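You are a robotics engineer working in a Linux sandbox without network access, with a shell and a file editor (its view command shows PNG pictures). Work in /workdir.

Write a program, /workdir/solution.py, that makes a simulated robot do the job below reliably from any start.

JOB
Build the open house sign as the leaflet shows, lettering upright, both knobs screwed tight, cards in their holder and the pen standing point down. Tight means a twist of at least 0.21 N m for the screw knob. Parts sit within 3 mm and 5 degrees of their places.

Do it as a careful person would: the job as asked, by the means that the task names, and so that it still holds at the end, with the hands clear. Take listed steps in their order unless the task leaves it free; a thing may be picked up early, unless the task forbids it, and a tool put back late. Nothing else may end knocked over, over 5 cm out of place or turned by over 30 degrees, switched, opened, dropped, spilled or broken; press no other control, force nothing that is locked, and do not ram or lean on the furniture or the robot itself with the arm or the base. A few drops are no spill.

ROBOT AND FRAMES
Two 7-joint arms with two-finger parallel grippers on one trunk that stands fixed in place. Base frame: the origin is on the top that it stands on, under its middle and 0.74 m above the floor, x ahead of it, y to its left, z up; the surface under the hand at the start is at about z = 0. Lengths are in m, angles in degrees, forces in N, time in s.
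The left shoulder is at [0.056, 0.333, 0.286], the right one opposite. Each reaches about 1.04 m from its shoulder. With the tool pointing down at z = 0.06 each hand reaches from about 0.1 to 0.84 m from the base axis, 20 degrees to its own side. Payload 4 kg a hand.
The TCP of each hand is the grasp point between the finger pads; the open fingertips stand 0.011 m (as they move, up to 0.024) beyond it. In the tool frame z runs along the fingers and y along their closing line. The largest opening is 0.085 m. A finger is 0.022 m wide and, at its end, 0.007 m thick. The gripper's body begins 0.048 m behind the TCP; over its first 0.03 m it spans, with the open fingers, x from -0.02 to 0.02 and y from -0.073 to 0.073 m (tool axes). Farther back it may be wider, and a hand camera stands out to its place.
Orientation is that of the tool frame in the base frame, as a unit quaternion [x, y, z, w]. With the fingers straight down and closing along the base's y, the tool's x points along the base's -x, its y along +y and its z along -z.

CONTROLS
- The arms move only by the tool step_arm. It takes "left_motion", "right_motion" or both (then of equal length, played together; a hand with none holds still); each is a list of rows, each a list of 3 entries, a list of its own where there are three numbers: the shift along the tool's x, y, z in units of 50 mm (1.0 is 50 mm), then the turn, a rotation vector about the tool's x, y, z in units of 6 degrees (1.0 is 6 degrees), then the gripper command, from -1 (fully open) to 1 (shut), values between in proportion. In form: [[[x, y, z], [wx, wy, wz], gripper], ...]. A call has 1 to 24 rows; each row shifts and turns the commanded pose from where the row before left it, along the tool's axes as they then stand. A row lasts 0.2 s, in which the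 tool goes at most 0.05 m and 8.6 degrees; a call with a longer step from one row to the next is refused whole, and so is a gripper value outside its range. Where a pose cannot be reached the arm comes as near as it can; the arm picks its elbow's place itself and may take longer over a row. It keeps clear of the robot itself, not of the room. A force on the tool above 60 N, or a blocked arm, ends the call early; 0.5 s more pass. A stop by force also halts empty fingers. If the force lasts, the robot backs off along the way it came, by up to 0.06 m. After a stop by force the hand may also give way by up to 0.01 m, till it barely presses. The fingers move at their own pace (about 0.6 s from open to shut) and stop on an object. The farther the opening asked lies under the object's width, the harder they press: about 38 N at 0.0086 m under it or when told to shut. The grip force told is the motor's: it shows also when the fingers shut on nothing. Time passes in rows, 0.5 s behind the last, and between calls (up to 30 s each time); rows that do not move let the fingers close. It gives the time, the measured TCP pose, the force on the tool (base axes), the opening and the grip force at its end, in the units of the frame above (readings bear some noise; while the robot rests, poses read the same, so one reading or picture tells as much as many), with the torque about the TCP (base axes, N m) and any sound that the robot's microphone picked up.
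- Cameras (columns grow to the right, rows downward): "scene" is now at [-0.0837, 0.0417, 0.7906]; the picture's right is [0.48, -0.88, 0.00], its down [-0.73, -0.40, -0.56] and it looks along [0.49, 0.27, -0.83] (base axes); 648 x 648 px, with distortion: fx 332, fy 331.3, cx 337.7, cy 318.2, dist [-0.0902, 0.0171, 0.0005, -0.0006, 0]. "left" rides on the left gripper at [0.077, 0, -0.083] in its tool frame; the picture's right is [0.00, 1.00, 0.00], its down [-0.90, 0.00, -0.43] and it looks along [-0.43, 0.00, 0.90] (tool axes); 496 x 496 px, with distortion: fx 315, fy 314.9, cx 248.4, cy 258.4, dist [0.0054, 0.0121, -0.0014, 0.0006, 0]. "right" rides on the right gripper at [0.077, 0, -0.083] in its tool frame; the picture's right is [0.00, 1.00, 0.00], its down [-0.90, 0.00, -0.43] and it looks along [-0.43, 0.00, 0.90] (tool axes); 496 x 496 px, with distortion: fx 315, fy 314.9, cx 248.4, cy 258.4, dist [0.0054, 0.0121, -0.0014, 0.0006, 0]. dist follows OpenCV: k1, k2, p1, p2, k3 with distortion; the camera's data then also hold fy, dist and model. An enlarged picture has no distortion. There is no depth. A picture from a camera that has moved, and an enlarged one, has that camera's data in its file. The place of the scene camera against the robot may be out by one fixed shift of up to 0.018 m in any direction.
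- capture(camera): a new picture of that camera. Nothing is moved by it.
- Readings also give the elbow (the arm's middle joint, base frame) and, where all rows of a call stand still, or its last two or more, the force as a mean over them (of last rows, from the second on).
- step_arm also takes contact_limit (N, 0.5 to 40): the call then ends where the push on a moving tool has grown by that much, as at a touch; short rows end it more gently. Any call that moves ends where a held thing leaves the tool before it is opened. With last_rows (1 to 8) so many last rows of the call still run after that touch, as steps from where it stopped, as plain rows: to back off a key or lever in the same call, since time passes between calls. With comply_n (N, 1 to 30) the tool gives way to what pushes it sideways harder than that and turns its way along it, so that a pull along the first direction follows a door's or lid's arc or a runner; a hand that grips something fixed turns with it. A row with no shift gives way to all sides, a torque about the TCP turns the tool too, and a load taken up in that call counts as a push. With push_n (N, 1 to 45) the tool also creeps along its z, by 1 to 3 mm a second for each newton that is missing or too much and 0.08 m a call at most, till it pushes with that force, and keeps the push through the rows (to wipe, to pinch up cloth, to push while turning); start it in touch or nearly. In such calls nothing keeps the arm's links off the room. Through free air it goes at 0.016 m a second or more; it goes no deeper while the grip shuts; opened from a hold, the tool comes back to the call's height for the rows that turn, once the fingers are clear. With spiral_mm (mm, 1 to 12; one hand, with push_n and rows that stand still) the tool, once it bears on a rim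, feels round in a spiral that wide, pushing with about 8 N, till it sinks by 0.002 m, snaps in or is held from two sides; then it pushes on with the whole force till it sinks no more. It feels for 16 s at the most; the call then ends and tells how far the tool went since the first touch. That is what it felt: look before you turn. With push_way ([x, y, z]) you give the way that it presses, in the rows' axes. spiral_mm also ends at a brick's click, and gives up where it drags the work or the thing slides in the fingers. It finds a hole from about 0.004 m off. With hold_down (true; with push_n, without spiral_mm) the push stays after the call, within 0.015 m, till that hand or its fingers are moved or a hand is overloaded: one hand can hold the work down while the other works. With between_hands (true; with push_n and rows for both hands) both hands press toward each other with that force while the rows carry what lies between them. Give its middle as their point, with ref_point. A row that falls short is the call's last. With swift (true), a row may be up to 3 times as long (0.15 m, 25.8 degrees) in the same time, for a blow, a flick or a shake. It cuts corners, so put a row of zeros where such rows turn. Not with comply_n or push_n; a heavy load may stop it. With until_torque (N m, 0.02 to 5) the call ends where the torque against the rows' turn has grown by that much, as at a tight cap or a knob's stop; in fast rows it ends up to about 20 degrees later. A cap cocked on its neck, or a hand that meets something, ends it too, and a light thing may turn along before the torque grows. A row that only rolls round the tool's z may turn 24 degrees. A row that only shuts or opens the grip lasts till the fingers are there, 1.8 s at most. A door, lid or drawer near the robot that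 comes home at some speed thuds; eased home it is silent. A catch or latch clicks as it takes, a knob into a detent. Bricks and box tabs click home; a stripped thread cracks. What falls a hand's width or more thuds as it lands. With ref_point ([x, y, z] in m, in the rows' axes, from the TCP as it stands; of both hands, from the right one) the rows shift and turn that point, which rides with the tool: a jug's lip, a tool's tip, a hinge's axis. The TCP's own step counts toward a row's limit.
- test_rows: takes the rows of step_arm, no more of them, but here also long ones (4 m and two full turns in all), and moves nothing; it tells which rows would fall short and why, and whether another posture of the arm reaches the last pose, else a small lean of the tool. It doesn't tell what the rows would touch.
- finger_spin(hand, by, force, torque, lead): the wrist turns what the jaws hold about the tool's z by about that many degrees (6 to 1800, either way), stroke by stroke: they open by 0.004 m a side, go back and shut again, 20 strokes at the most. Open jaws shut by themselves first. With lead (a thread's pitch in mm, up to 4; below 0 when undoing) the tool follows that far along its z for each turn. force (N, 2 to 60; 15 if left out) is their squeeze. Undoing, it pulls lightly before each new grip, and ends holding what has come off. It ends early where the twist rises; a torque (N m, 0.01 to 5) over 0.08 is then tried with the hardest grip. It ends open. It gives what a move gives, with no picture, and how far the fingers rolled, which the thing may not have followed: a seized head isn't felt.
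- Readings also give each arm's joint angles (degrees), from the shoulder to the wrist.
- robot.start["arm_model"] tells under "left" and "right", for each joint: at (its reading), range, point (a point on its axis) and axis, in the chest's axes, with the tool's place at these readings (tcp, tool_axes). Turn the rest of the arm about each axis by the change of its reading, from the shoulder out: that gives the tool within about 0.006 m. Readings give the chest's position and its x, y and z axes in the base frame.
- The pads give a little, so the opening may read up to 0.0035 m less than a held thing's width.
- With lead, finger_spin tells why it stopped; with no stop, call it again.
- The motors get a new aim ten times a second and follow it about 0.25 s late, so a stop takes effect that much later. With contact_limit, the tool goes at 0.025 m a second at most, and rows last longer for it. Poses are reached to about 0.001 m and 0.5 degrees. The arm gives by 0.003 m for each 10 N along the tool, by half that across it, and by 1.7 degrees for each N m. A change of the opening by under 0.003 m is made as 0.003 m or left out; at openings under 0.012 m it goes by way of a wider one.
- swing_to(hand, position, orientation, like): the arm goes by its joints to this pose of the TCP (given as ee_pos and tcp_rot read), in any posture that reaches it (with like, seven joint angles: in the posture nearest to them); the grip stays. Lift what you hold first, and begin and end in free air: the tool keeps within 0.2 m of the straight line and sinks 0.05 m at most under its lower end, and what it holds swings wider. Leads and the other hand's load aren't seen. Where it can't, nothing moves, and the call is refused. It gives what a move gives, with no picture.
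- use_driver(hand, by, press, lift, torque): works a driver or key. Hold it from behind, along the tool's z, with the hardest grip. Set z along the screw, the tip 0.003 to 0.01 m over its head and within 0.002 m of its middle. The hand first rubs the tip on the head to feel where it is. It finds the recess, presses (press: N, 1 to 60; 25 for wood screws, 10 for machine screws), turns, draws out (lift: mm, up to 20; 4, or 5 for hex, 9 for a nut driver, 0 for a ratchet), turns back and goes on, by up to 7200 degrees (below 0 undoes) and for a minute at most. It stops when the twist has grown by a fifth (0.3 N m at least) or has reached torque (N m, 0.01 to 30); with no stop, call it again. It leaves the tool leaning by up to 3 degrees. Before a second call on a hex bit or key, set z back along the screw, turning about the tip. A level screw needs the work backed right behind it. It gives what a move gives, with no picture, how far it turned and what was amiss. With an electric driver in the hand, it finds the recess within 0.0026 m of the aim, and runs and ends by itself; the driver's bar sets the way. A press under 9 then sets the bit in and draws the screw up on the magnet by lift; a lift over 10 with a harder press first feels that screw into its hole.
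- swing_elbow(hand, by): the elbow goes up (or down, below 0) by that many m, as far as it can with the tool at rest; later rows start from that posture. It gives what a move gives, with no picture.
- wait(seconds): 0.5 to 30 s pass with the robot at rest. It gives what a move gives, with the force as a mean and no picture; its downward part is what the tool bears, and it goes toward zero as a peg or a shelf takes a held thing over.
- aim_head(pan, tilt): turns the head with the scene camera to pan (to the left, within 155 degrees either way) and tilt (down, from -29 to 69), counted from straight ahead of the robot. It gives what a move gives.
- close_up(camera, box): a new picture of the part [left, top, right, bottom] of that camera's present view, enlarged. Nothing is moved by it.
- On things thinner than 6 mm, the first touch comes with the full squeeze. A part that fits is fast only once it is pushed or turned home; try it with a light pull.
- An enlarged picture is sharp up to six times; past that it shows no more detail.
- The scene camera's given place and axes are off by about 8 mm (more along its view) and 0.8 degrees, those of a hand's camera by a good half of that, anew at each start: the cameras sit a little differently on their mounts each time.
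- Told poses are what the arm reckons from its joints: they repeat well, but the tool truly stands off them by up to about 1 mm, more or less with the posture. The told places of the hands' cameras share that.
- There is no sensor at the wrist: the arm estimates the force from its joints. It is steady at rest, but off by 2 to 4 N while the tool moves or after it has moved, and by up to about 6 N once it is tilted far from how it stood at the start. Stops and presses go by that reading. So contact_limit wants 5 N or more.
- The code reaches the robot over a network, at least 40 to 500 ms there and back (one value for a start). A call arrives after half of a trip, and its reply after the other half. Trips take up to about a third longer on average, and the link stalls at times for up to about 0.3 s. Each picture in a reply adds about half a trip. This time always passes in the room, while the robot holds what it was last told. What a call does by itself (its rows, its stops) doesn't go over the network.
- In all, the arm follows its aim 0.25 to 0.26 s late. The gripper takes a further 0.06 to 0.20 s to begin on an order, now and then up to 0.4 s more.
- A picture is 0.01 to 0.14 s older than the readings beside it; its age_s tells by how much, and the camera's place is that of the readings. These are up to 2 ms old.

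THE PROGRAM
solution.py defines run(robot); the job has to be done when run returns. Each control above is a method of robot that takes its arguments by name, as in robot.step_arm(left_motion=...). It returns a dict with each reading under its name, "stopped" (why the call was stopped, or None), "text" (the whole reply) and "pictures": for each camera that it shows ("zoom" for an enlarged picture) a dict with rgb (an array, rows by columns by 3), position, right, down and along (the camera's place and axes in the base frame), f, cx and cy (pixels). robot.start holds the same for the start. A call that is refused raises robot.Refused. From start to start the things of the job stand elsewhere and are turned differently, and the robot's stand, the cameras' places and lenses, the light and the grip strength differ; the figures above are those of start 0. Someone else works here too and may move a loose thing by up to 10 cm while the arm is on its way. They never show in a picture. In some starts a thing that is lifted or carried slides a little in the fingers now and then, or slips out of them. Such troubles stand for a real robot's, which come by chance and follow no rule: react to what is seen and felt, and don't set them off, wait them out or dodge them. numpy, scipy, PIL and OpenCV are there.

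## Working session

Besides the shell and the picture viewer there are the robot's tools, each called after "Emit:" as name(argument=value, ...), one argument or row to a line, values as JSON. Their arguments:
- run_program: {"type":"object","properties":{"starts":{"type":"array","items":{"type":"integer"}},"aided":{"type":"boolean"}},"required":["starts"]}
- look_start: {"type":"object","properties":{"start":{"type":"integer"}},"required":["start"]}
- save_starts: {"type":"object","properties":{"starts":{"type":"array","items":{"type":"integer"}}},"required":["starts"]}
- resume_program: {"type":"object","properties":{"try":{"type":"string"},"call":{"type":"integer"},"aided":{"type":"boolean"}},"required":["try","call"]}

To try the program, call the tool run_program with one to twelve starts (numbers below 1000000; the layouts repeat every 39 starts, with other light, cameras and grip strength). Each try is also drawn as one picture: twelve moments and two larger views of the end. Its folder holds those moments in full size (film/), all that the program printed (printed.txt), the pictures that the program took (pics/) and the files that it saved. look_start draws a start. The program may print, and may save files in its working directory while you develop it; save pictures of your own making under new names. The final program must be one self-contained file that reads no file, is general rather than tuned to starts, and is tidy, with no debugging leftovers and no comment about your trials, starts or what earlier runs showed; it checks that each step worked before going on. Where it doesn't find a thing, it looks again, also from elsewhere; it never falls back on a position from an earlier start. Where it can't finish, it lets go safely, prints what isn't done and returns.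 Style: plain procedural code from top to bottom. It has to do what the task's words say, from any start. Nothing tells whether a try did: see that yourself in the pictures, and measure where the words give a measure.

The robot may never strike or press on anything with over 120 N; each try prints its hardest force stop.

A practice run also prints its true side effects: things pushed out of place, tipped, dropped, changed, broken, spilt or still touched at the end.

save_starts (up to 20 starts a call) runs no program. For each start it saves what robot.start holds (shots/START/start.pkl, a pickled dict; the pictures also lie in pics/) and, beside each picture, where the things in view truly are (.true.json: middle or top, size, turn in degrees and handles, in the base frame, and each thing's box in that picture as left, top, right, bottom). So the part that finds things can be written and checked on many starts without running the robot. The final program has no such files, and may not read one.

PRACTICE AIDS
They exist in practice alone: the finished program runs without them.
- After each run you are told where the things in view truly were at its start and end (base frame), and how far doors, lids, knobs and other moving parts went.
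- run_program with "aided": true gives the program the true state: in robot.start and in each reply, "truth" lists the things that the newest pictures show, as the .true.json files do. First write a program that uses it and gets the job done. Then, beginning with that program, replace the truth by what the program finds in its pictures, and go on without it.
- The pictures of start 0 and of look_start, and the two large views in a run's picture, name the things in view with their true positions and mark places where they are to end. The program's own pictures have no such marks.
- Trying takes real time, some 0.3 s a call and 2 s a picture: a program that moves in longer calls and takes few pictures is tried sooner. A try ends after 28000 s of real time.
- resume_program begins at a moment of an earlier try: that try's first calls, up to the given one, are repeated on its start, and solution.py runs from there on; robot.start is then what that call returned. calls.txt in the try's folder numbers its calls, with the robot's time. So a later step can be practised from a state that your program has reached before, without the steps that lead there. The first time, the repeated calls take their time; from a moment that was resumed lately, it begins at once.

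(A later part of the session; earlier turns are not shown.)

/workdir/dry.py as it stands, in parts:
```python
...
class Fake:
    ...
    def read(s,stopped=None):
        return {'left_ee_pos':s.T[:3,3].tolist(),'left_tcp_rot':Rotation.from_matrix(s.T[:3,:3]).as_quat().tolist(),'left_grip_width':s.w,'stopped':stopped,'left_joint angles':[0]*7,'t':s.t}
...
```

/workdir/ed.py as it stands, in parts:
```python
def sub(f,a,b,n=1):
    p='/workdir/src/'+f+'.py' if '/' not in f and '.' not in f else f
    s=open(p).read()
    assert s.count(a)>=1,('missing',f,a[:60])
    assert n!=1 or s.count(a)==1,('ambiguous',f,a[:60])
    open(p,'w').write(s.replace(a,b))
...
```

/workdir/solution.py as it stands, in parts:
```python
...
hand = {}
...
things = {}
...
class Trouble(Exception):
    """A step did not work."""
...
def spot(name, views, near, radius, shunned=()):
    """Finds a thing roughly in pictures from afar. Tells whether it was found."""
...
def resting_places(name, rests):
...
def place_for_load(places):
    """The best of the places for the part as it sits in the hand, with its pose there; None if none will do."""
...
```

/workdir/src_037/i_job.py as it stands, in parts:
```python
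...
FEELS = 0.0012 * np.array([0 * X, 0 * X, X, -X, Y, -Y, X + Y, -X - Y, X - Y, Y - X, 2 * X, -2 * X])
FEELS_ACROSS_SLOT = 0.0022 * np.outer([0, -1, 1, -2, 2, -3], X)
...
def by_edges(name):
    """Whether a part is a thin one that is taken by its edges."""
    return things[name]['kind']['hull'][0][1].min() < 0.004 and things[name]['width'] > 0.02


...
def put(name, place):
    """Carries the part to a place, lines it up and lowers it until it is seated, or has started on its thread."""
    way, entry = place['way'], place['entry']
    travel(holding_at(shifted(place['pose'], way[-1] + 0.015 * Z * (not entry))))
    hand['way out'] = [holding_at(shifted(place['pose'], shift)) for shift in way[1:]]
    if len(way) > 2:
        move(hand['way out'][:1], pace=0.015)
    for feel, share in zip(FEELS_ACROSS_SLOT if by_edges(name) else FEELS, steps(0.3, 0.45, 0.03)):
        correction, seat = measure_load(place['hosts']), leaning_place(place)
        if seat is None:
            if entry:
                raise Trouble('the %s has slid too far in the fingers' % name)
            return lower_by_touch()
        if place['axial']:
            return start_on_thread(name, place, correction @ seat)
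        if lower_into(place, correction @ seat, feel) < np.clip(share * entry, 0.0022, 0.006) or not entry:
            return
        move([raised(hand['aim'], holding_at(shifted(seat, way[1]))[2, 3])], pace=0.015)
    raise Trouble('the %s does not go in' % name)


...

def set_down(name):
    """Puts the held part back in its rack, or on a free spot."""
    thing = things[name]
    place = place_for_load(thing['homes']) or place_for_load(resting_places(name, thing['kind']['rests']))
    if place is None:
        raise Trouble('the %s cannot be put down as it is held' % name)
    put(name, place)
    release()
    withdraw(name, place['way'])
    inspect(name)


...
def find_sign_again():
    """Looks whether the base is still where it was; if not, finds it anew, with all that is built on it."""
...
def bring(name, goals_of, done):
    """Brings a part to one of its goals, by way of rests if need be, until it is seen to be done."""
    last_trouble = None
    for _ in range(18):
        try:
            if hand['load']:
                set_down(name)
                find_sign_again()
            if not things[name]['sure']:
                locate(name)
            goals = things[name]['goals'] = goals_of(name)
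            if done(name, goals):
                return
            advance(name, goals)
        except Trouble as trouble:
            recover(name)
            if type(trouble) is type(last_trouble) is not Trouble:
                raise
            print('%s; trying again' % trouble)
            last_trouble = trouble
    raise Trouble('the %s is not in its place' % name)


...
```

View /workdir/runs/037_start355/film.png

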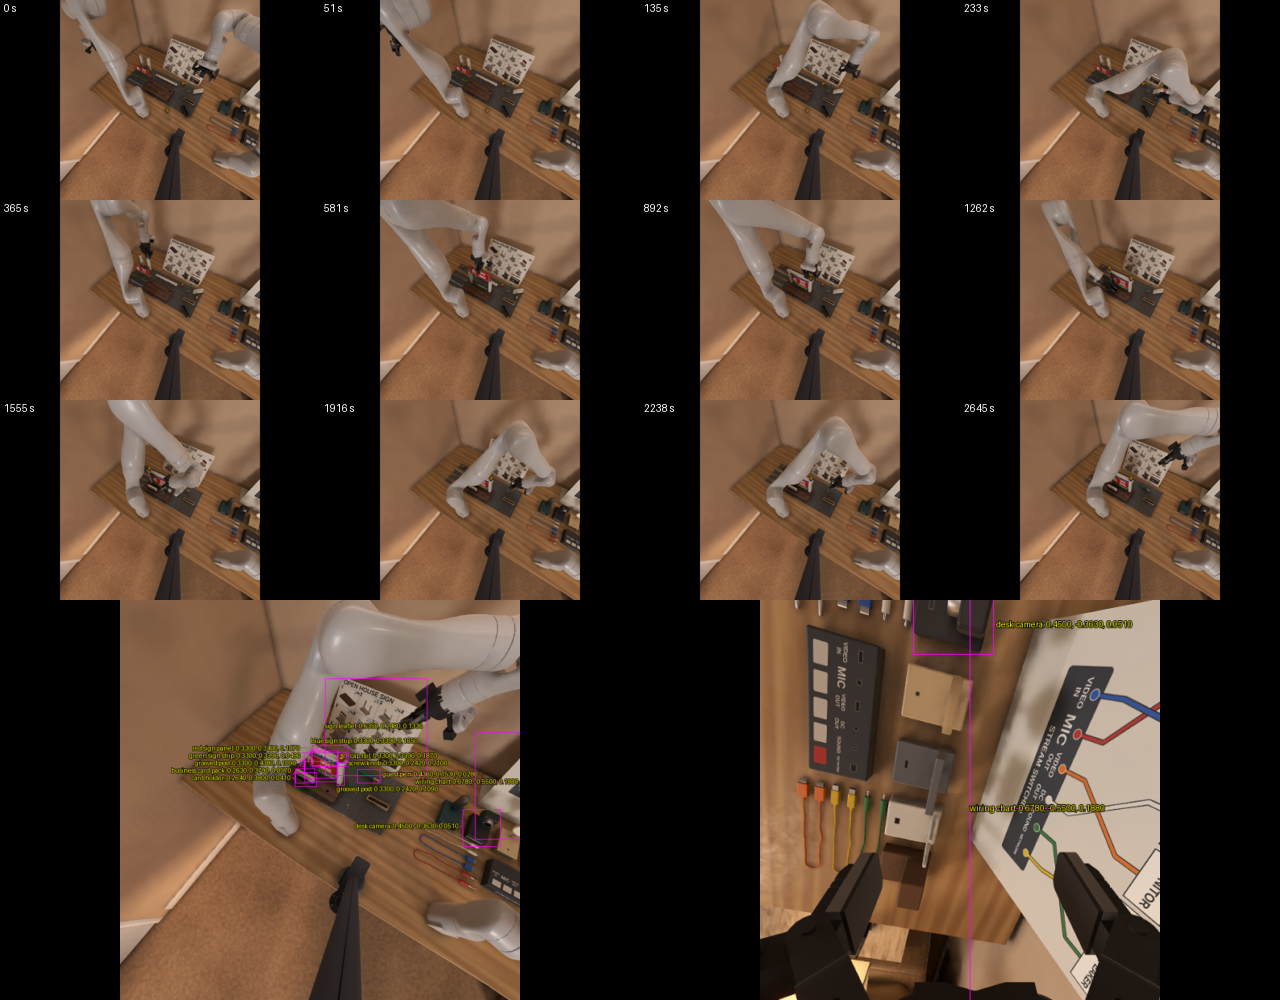

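View /workdir/runs/037_start357/film.png

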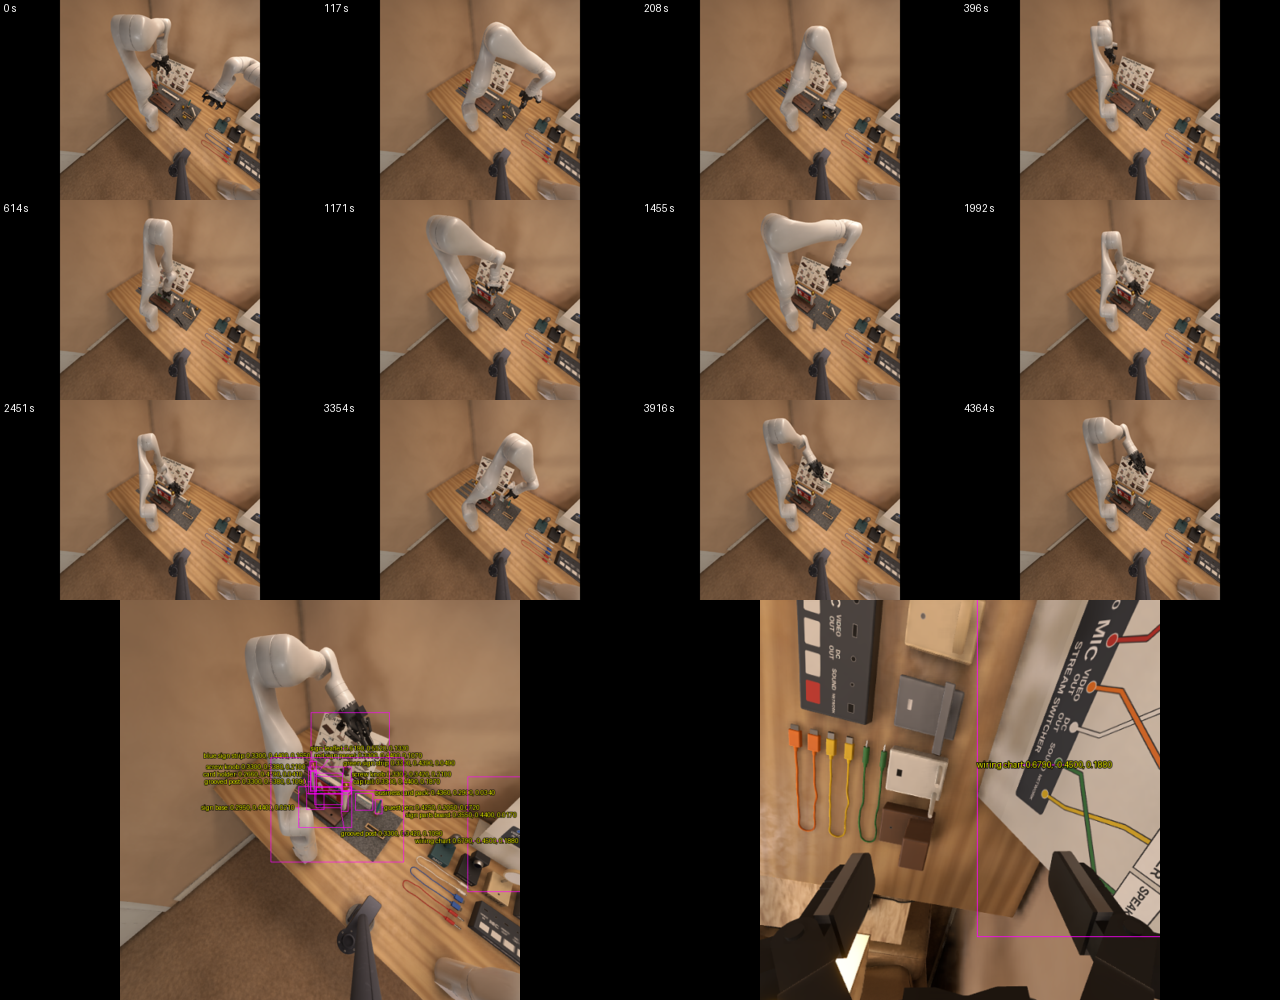

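```bash
cd /workdir; python - <<'E'
import glob
from PIL import Image
def z(d): return sorted(glob.glob('runs/%s/pics/*_zoom.png'%d),key=lambda f:int(f.split('/')[-1].split('_')[0]))
a,b=z('037_start355'),z('037_start357')
fs=[a[int(len(a)*k)+j] for k in (.42,.7) for j in (0,1)]+[b[int(len(b)*k)+j] for k in (.4,.6,.75,.9) for j in (0,1)]
W=Image.new('RGB',(1600,1200))
for i,f in enumerate(fs): W.paste(Image.open(f).convert('RGB').resize((400,400)),(400*(i%4),400*(i//4)))
W.save('a.png')
E
grep -n "^def place_for_load" -A12 src/h_plan.py; grep -n "^def lower_by_touch" -A4 src/i_job.py; grep -n "pushes" src/*.py | head -4; grep -n "rests" src/d_parts.py
```

```text
152:def place_for_load(places):
153-    """The best of the places for the part as it sits in the hand, with its pose there; None if none will do."""
154-    name, within = hand['load']
155-    width = np.array([grip_width()])
156-    options = [place_costs(name, place, RELEASE_PLAY, inv(within)[None], width) + (place,) for place in places]
157-    cost, tool, place = min(options, key=lambda option: option[0][0], default=([np.inf], None, None))
158-    return dict(place, pose=tool[0] @ within) if cost[0] < np.inf else None
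159-
160-
161-def leaning_place(place):
162-    """The part's pose at the place, leaning within its give if the hand needs that; None if that is not enough."""
163-    name, within = hand['load']
164-    width = np.array([grip_width()] * 5)
356:def lower_by_touch():
357-    lowest = apply(hand['aim'], balls_at(grip_width())[:, :3])[:, 2].min()
358-    follow([shifted(hand['aim'], -lowest * Z)], contact_limit=6)
359-
360-
src/i_job.py:310:    thing.update(moved=True, sure=False, pushes=thing['pushes'] + 1)
src/i_job.py:516:            if things[name]['pushes'] == 4:
src/i_job.py:618:        things[name] = dict(kind=kind, pose=None, rack=[], homes=[], goals=[], grasp=[], doubts=0.0, pushes=0,
63:    lies: how it may be found; rests: how it may be put down; rack: the boxes of the rack that it comes in;
75:                twins=UPRIGHT, lookalikes=UPRIGHT, lies=UPRIGHT, rests=[], rack=[], marks=[], lumps=[],
132:                     lies=[frame(0.002 * Z)] + ON_FACE, rests=ON_FACE,
155:                     rests=[turn(Y, 90), turn(Y, -90)], lookalikes=[turn(Y, a) for a in (0, -25, 25, -50, 50)],
165:                     lies=[frame(0.012 * Z)] + UPRIGHT, rests=UPRIGHT, lookalikes=[np.eye(4), turn(Y, 90)],
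179:                     twins=ALL_ROUND, rests=UPRIGHT + ON_END, sharpness=0.75,
198:                     lies=UPRIGHT + ON_END, rests=UPRIGHT + ON_END,
207:                     skews=BLOCK_SKEWS, lies=UPRIGHT + ON_FACE + ON_END, rests=UPRIGHT + ON_FACE + ON_END,
222:                     twins=ALL_ROUND, lies=UPRIGHT + ON_END, rests=ON_END, lookalikes=[np.eye(4), turn(X, 180)],
```

View /workdir/a.png

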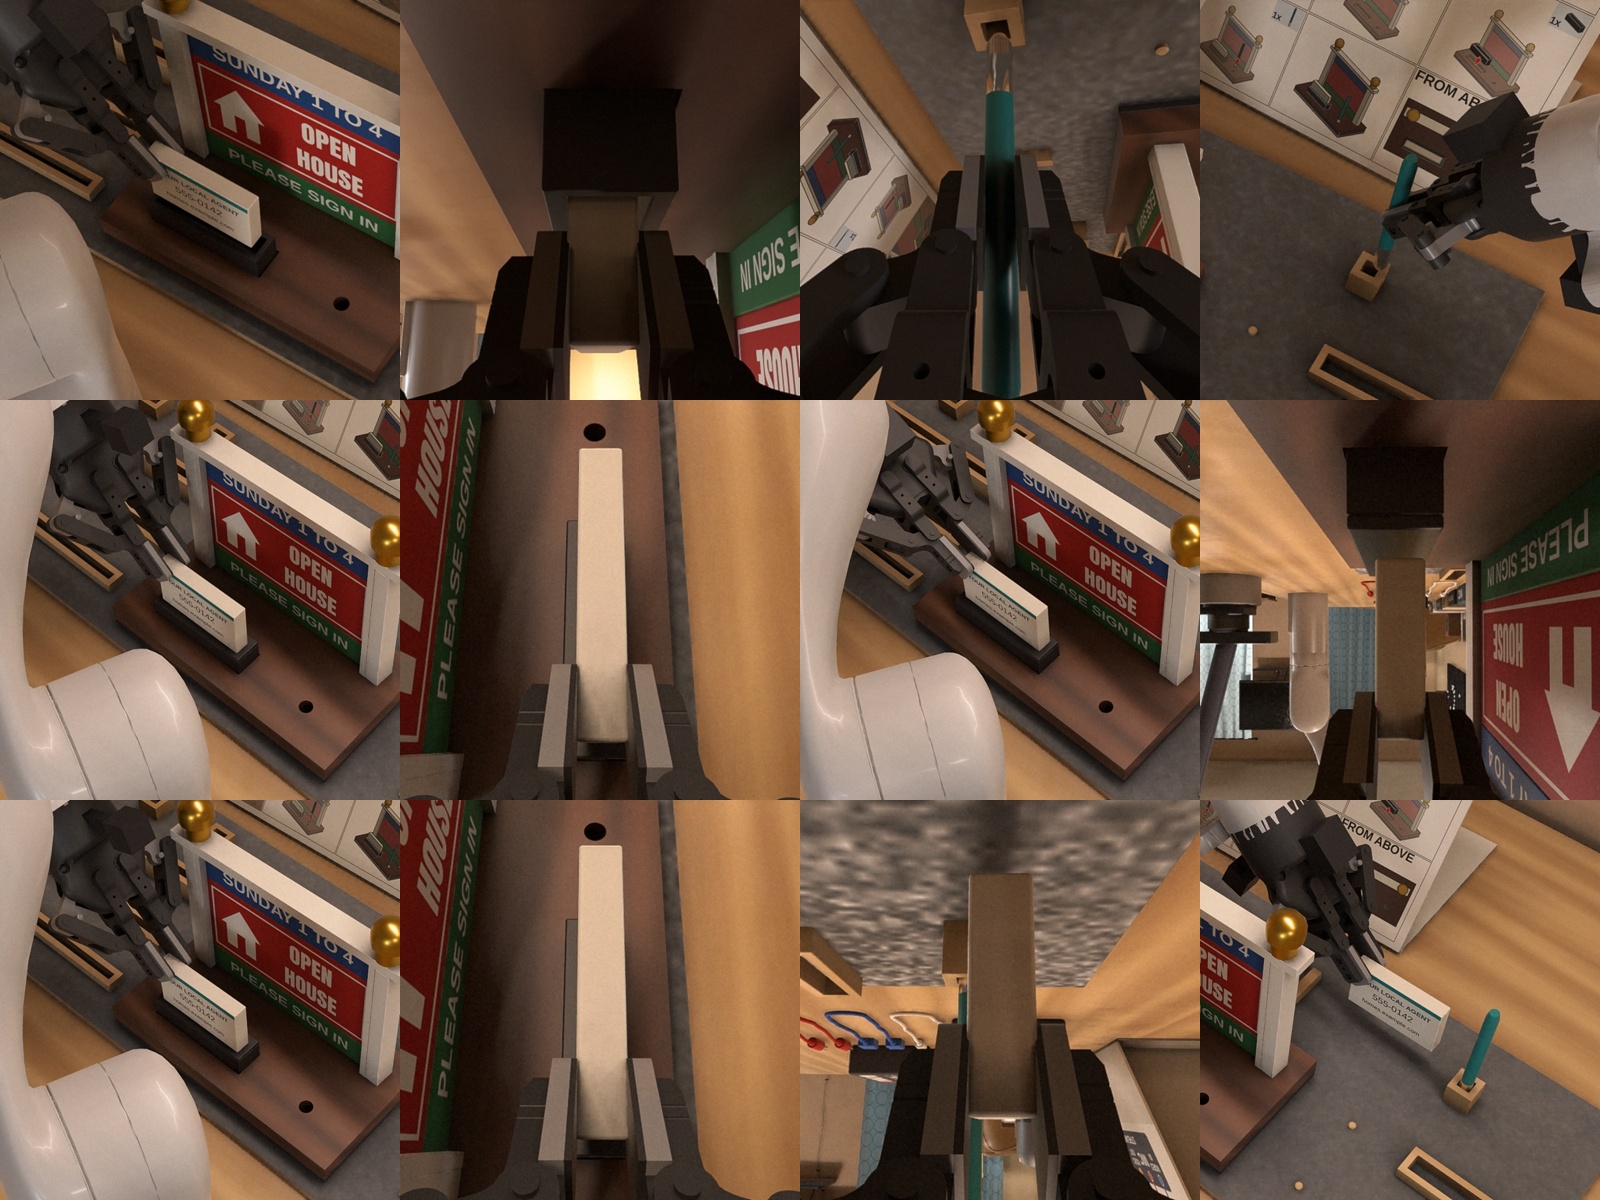

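```bash
cd /workdir; cat > e9.py <<'E'
exec(open('/workdir/ed.py').read())
sub('i_job','''    """Carries the part to a place, lines it up and lowers it until it is seated, or has started on its thread."""
    way, entry = place['way'], place['entry']
''','''    """Carries the part to a place, lines it up and lowers it until it is seated, or has started on its thread.

    Where it would not go in before, the hand feels round more widely."""
    way, entry = place['way'], place['entry']
    feels = FEELS_ACROSS_SLOT if by_edges(name) else FEELS * (1 + things[name]['balks'] % 4)
''')
sub('i_job',"zip(FEELS_ACROSS_SLOT if by_edges(name) else FEELS, steps","zip(feels, steps")
sub('i_job',"""    raise Trouble('the %s does not go in' % name)
""","""    things[name]['balks'] += 1
    raise Trouble('the %s does not go in' % name)
""")
sub('i_job','''def set_down(name):
    """Puts the held part back in its rack, or on a free spot."""
    thing = things[name]
    place = place_for_load(thing['homes']) or place_for_load(resting_places(name, thing['kind']['rests']))
''','''def set_down(name, homes):
    """Puts the held part back in one of these homes in its rack, or on a free spot."""
    place = place_for_load(homes) or place_for_load(resting_places(name, things[name]['kind']['rests']))
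''')
sub('i_job',"""    last_trouble = None
    for _ in range(18):
        try:
            if hand['load']:
                set_down(name)
                find_sign_again()
""","""    last_trouble, tries_to_set_down = None, 0
    for _ in range(18):
        try:
            if hand['load']:
                tries_to_set_down += 1
                set_down(name, things[name]['homes'] if tries_to_set_down < 4 else [])
                find_sign_again()
            tries_to_set_down = 0
""")
sub('i_job',"""        set_down(name)
    except Trouble:""","""        set_down(name, things[name]['homes'])
    except Trouble:""")
sub('i_job',"""doubts=0.0, pushes=0,
""","""doubts=0.0, pushes=0,
                            balks=0,
""")
E
python e9.py; python - <<'E'
import re
p='/workdir/src/i_job.py'; s=open(p).read()
s=re.sub(r"balks=0,\n\s+","balks=0, ",s); open(p,'w').write(s)
E
./build.sh; python lint.py; python -m py_compile solution.py; diff final_037.py solution.py; grep -n "set_down(" solution.py; cp solution.py final_038.py
```

```text
unused globals {'hand_balls'}
long lines [] total 2213
1939c1939,1941
<     """Carries the part to a place, lines it up and lowers it until it is seated, or has started on its thread."""
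---
>     """Carries the part to a place, lines it up and lowers it until it is seated, or has started on its thread.
> 
>     Where it would not go in before, the hand feels round more widely."""
1940a1943
>     feels = FEELS_ACROSS_SLOT if by_edges(name) else FEELS * (1 + things[name]['balks'] % 4)
1945c1948
<     for feel, share in zip(FEELS_ACROSS_SLOT if by_edges(name) else FEELS, steps(0.3, 0.45, 0.03)):
---
>     for feel, share in zip(feels, steps(0.3, 0.45, 0.03)):
1955a1959
>     things[name]['balks'] += 1
1975,1978c1979,1981
< def set_down(name):
<     """Puts the held part back in its rack, or on a free spot."""
<     thing = things[name]
<     place = place_for_load(thing['homes']) or place_for_load(resting_places(name, thing['kind']['rests']))
---
> def set_down(name, homes):
>     """Puts the held part back in one of these homes in its rack, or on a free spot."""
>     place = place_for_load(homes) or place_for_load(resting_places(name, things[name]['kind']['rests']))
2108c2111
<     last_trouble = None
---
>     last_trouble, tries_to_set_down = None, 0
2112c2115,2116
<                 set_down(name)
---
>                 tries_to_set_down += 1
>                 set_down(name, things[name]['homes'] if tries_to_set_down < 4 else [])
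2113a2118
>             tries_to_set_down = 0
2133c2138
<         set_down(name)
---
>         set_down(name, things[name]['homes'])
2196c2201
<                             sure=False, moved=False, lost=False, tight=False, done=False)
---
>                             balks=0, sure=False, moved=False, lost=False, tight=False, done=False)
1979:def set_down(name, homes):
2116:                set_down(name, things[name]['homes'] if tries_to_set_down < 4 else [])
2138:        set_down(name, things[name]['homes'])
```

Emit:
run_program(
  starts=[365,366,367],
)

```text
start 365: the program ran to its end; ended at 1482 s after 571 calls; force stops 0; side effects: none; picture: runs/038_start365/film.png
truly, at the start (base frame, m): grooved post middle [0.455, 0.74, 0.101], turned -90.0 degrees; grooved post middle [0.455, 0.65, 0.101], turned 90.0 degrees; green sign strip middle [0.325, 0.695, 0.023], turned -90.0 degrees; red sign panel middle [0.39, 0.695, 0.051], turned -90.0 degrees; blue sign strip middle [0.26, 0.695, 0.023], turned -90.0 degrees; cap rail middle [0.43, 0.44, 0.025], turned -90.0 degrees; card holder middle [0.238, 0.167, 0.022], turned -12.0 degrees; business card pack middle [0.424, 0.087, 0.034], turned -152.0 degrees; guest pen middle [0.425, 0.205, 0.072], turned -90.0 degrees; screw knob middle [0.178, 0.263, 0.015], turned 1.0 degrees; screw knob middle [0.474, 0.318, 0.023], turned -130.0 degrees; sign base middle [0.295, 0.44, 0.021], turned -90.0 degrees; sign parts board middle [0.355, 0.44, 0.017], turned -90.0 degrees; sign leaflet middle [0.637, 0.477, 0.133], turned -92.0 degrees; studio microphone middle [0.45, -0.138, 0.069], turned -90.0 degrees; white lead middle [0.362, -0.153, 0.003]
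truly, at the end (base frame, m): grooved post middle [0.33, 0.538, 0.109], turned -93.0 degrees; grooved post middle [0.33, 0.342, 0.109], turned 87.0 degrees; green sign strip middle [0.33, 0.44, 0.049], turned -90.0 degrees; red sign panel middle [0.33, 0.44, 0.107], turned -90.0 degrees; blue sign strip middle [0.33, 0.44, 0.165], turned -90.0 degrees; cap rail middle [0.33, 0.44, 0.187], turned -90.0 degrees; card holder middle [0.264, 0.48, 0.041], turned 90.0 degrees; business card pack middle [0.265, 0.48, 0.057], turned 90.0 degrees; guest pen middle [0.265, 0.365, 0.08], turned -86.0 degrees; screw knob middle [0.33, 0.538, 0.21], turned -139.0 degrees; screw knob middle [0.33, 0.342, 0.21], turned -72.0 degrees; wiring chart middle [0.679, -0.45, 0.188], turned -90.0 degrees; sign base middle [0.295, 0.44, 0.021], turned -90.0 degrees; sign parts board middle [0.355, 0.44, 0.017], turned -90.0 degrees

start 366: the program ran to its end; ended at 1294 s after 561 calls; force stops 0; side effects: none; picture: runs/038_start366/film.png
truly, at the start (base frame, m): grooved post middle [0.455, 0.74, 0.101], turned -90.0 degrees; grooved post middle [0.455, 0.65, 0.101], turned 90.0 degrees; green sign strip middle [0.325, 0.695, 0.023], turned -90.0 degrees; red sign panel middle [0.39, 0.695, 0.051], turned -90.0 degrees; blue sign strip middle [0.26, 0.695, 0.023], turned -90.0 degrees; cap rail middle [0.43, 0.44, 0.025], turned -90.0 degrees; card holder middle [0.19, 0.093, 0.018], turned 129.0 degrees; business card pack middle [0.427, 0.045, 0.012], turned 35.0 degrees; guest pen middle [0.425, 0.205, 0.072], turned -90.0 degrees; screw knob middle [0.315, 0.088, 0.023], turned -90.0 degrees; screw knob middle [0.532, 0.375, 0.015], turned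 51.0 degrees; studio microphone middle [0.45, -0.138, 0.069], turned -90.0 degrees; white lead middle [0.362, -0.153, 0.003]; blue lead middle [0.296, -0.153, 0.003]; red lead middle [0.23, -0.153, 0.003]; desk camera middle [0.45, -0.263, 0.051], turned -90.0 degrees
truly, at the end (base frame, m): grooved post middle [0.33, 0.538, 0.109], turned -93.0 degrees; grooved post middle [0.33, 0.342, 0.109], turned 87.0 degrees; green sign strip middle [0.33, 0.44, 0.049], turned -90.0 degrees; red sign panel middle [0.33, 0.44, 0.107], turned -90.0 degrees; blue sign strip middle [0.33, 0.44, 0.165], turned -90.0 degrees; cap rail middle [0.329, 0.44, 0.187], turned -90.0 degrees; card holder middle [0.264, 0.48, 0.041], turned -90.0 degrees; business card pack middle [0.265, 0.481, 0.057], turned 90.0 degrees; guest pen middle [0.265, 0.365, 0.08], turned -89.0 degrees; screw knob middle [0.33, 0.342, 0.21], turned -139.0 degrees; screw knob middle [0.33, 0.537, 0.21], turned 149.0 degrees; wiring chart middle [0.679, -0.45, 0.188], turned -90.0 degrees; sign base middle [0.295, 0.44, 0.021], turned -90.0 degrees; sign parts board middle [0.355, 0.44, 0.017], turned -90.0 degrees

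start 367: the program ran to its end; ended at 1509 s after 609 calls; force stops 0; side effects: none; picture: runs/038_start367/film.png
truly, at the start (base frame, m): grooved post middle [0.455, 0.74, 0.101], turned -90.0 degrees; grooved post middle [0.455, 0.65, 0.101], turned 90.0 degrees; green sign strip middle [0.325, 0.695, 0.023], turned -90.0 degrees; red sign panel middle [0.39, 0.695, 0.051], turned -90.0 degrees; blue sign strip middle [0.26, 0.695, 0.023], turned -90.0 degrees; cap rail middle [0.43, 0.44, 0.025], turned -90.0 degrees; card holder middle [0.209, 0.109, 0.021], turned 73.0 degrees; business card pack middle [0.378, 0.115, 0.034], turned 61.0 degrees; guest pen middle [0.425, 0.205, 0.072], turned -90.0 degrees; screw knob middle [0.182, 0.23, 0.015], turned 25.0 degrees; screw knob middle [0.513, 0.296, 0.016], turned -41.0 degrees; sign parts board middle [0.355, 0.44, 0.017], turned -90.0 degrees; sign base middle [0.295, 0.44, 0.021], turned -90.0 degrees; studio microphone middle [0.45, -0.138, 0.069], turned -90.0 degrees; white lead middle [0.362, -0.153, 0.003]; blue lead middle [0.296, -0.153, 0.003]
truly, at the end (base frame, m): grooved post middle [0.33, 0.538, 0.109], turned -93.0 degrees; grooved post middle [0.33, 0.342, 0.109], turned 87.0 degrees; green sign strip middle [0.33, 0.44, 0.049], turned -90.0 degrees; red sign panel middle [0.33, 0.439, 0.107], turned -90.0 degrees; blue sign strip middle [0.33, 0.439, 0.165], turned -90.0 degrees; cap rail middle [0.33, 0.441, 0.187], turned -90.0 degrees; card holder middle [0.264, 0.479, 0.041], turned -90.0 degrees; business card pack middle [0.264, 0.478, 0.057], turned -90.0 degrees; guest pen middle [0.265, 0.364, 0.08], turned -87.0 degrees; screw knob middle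 [0.33, 0.537, 0.21], turned -87.0 degrees; screw knob middle [0.33, 0.342, 0.21], turned 23.0 degrees; wiring chart middle [0.679, -0.45, 0.188], turned -90.0 degrees; sign base middle [0.295, 0.44, 0.021], turned -90.0 degrees; sign parts board middle [0.355, 0.44, 0.017], turned -90.0 degrees
```

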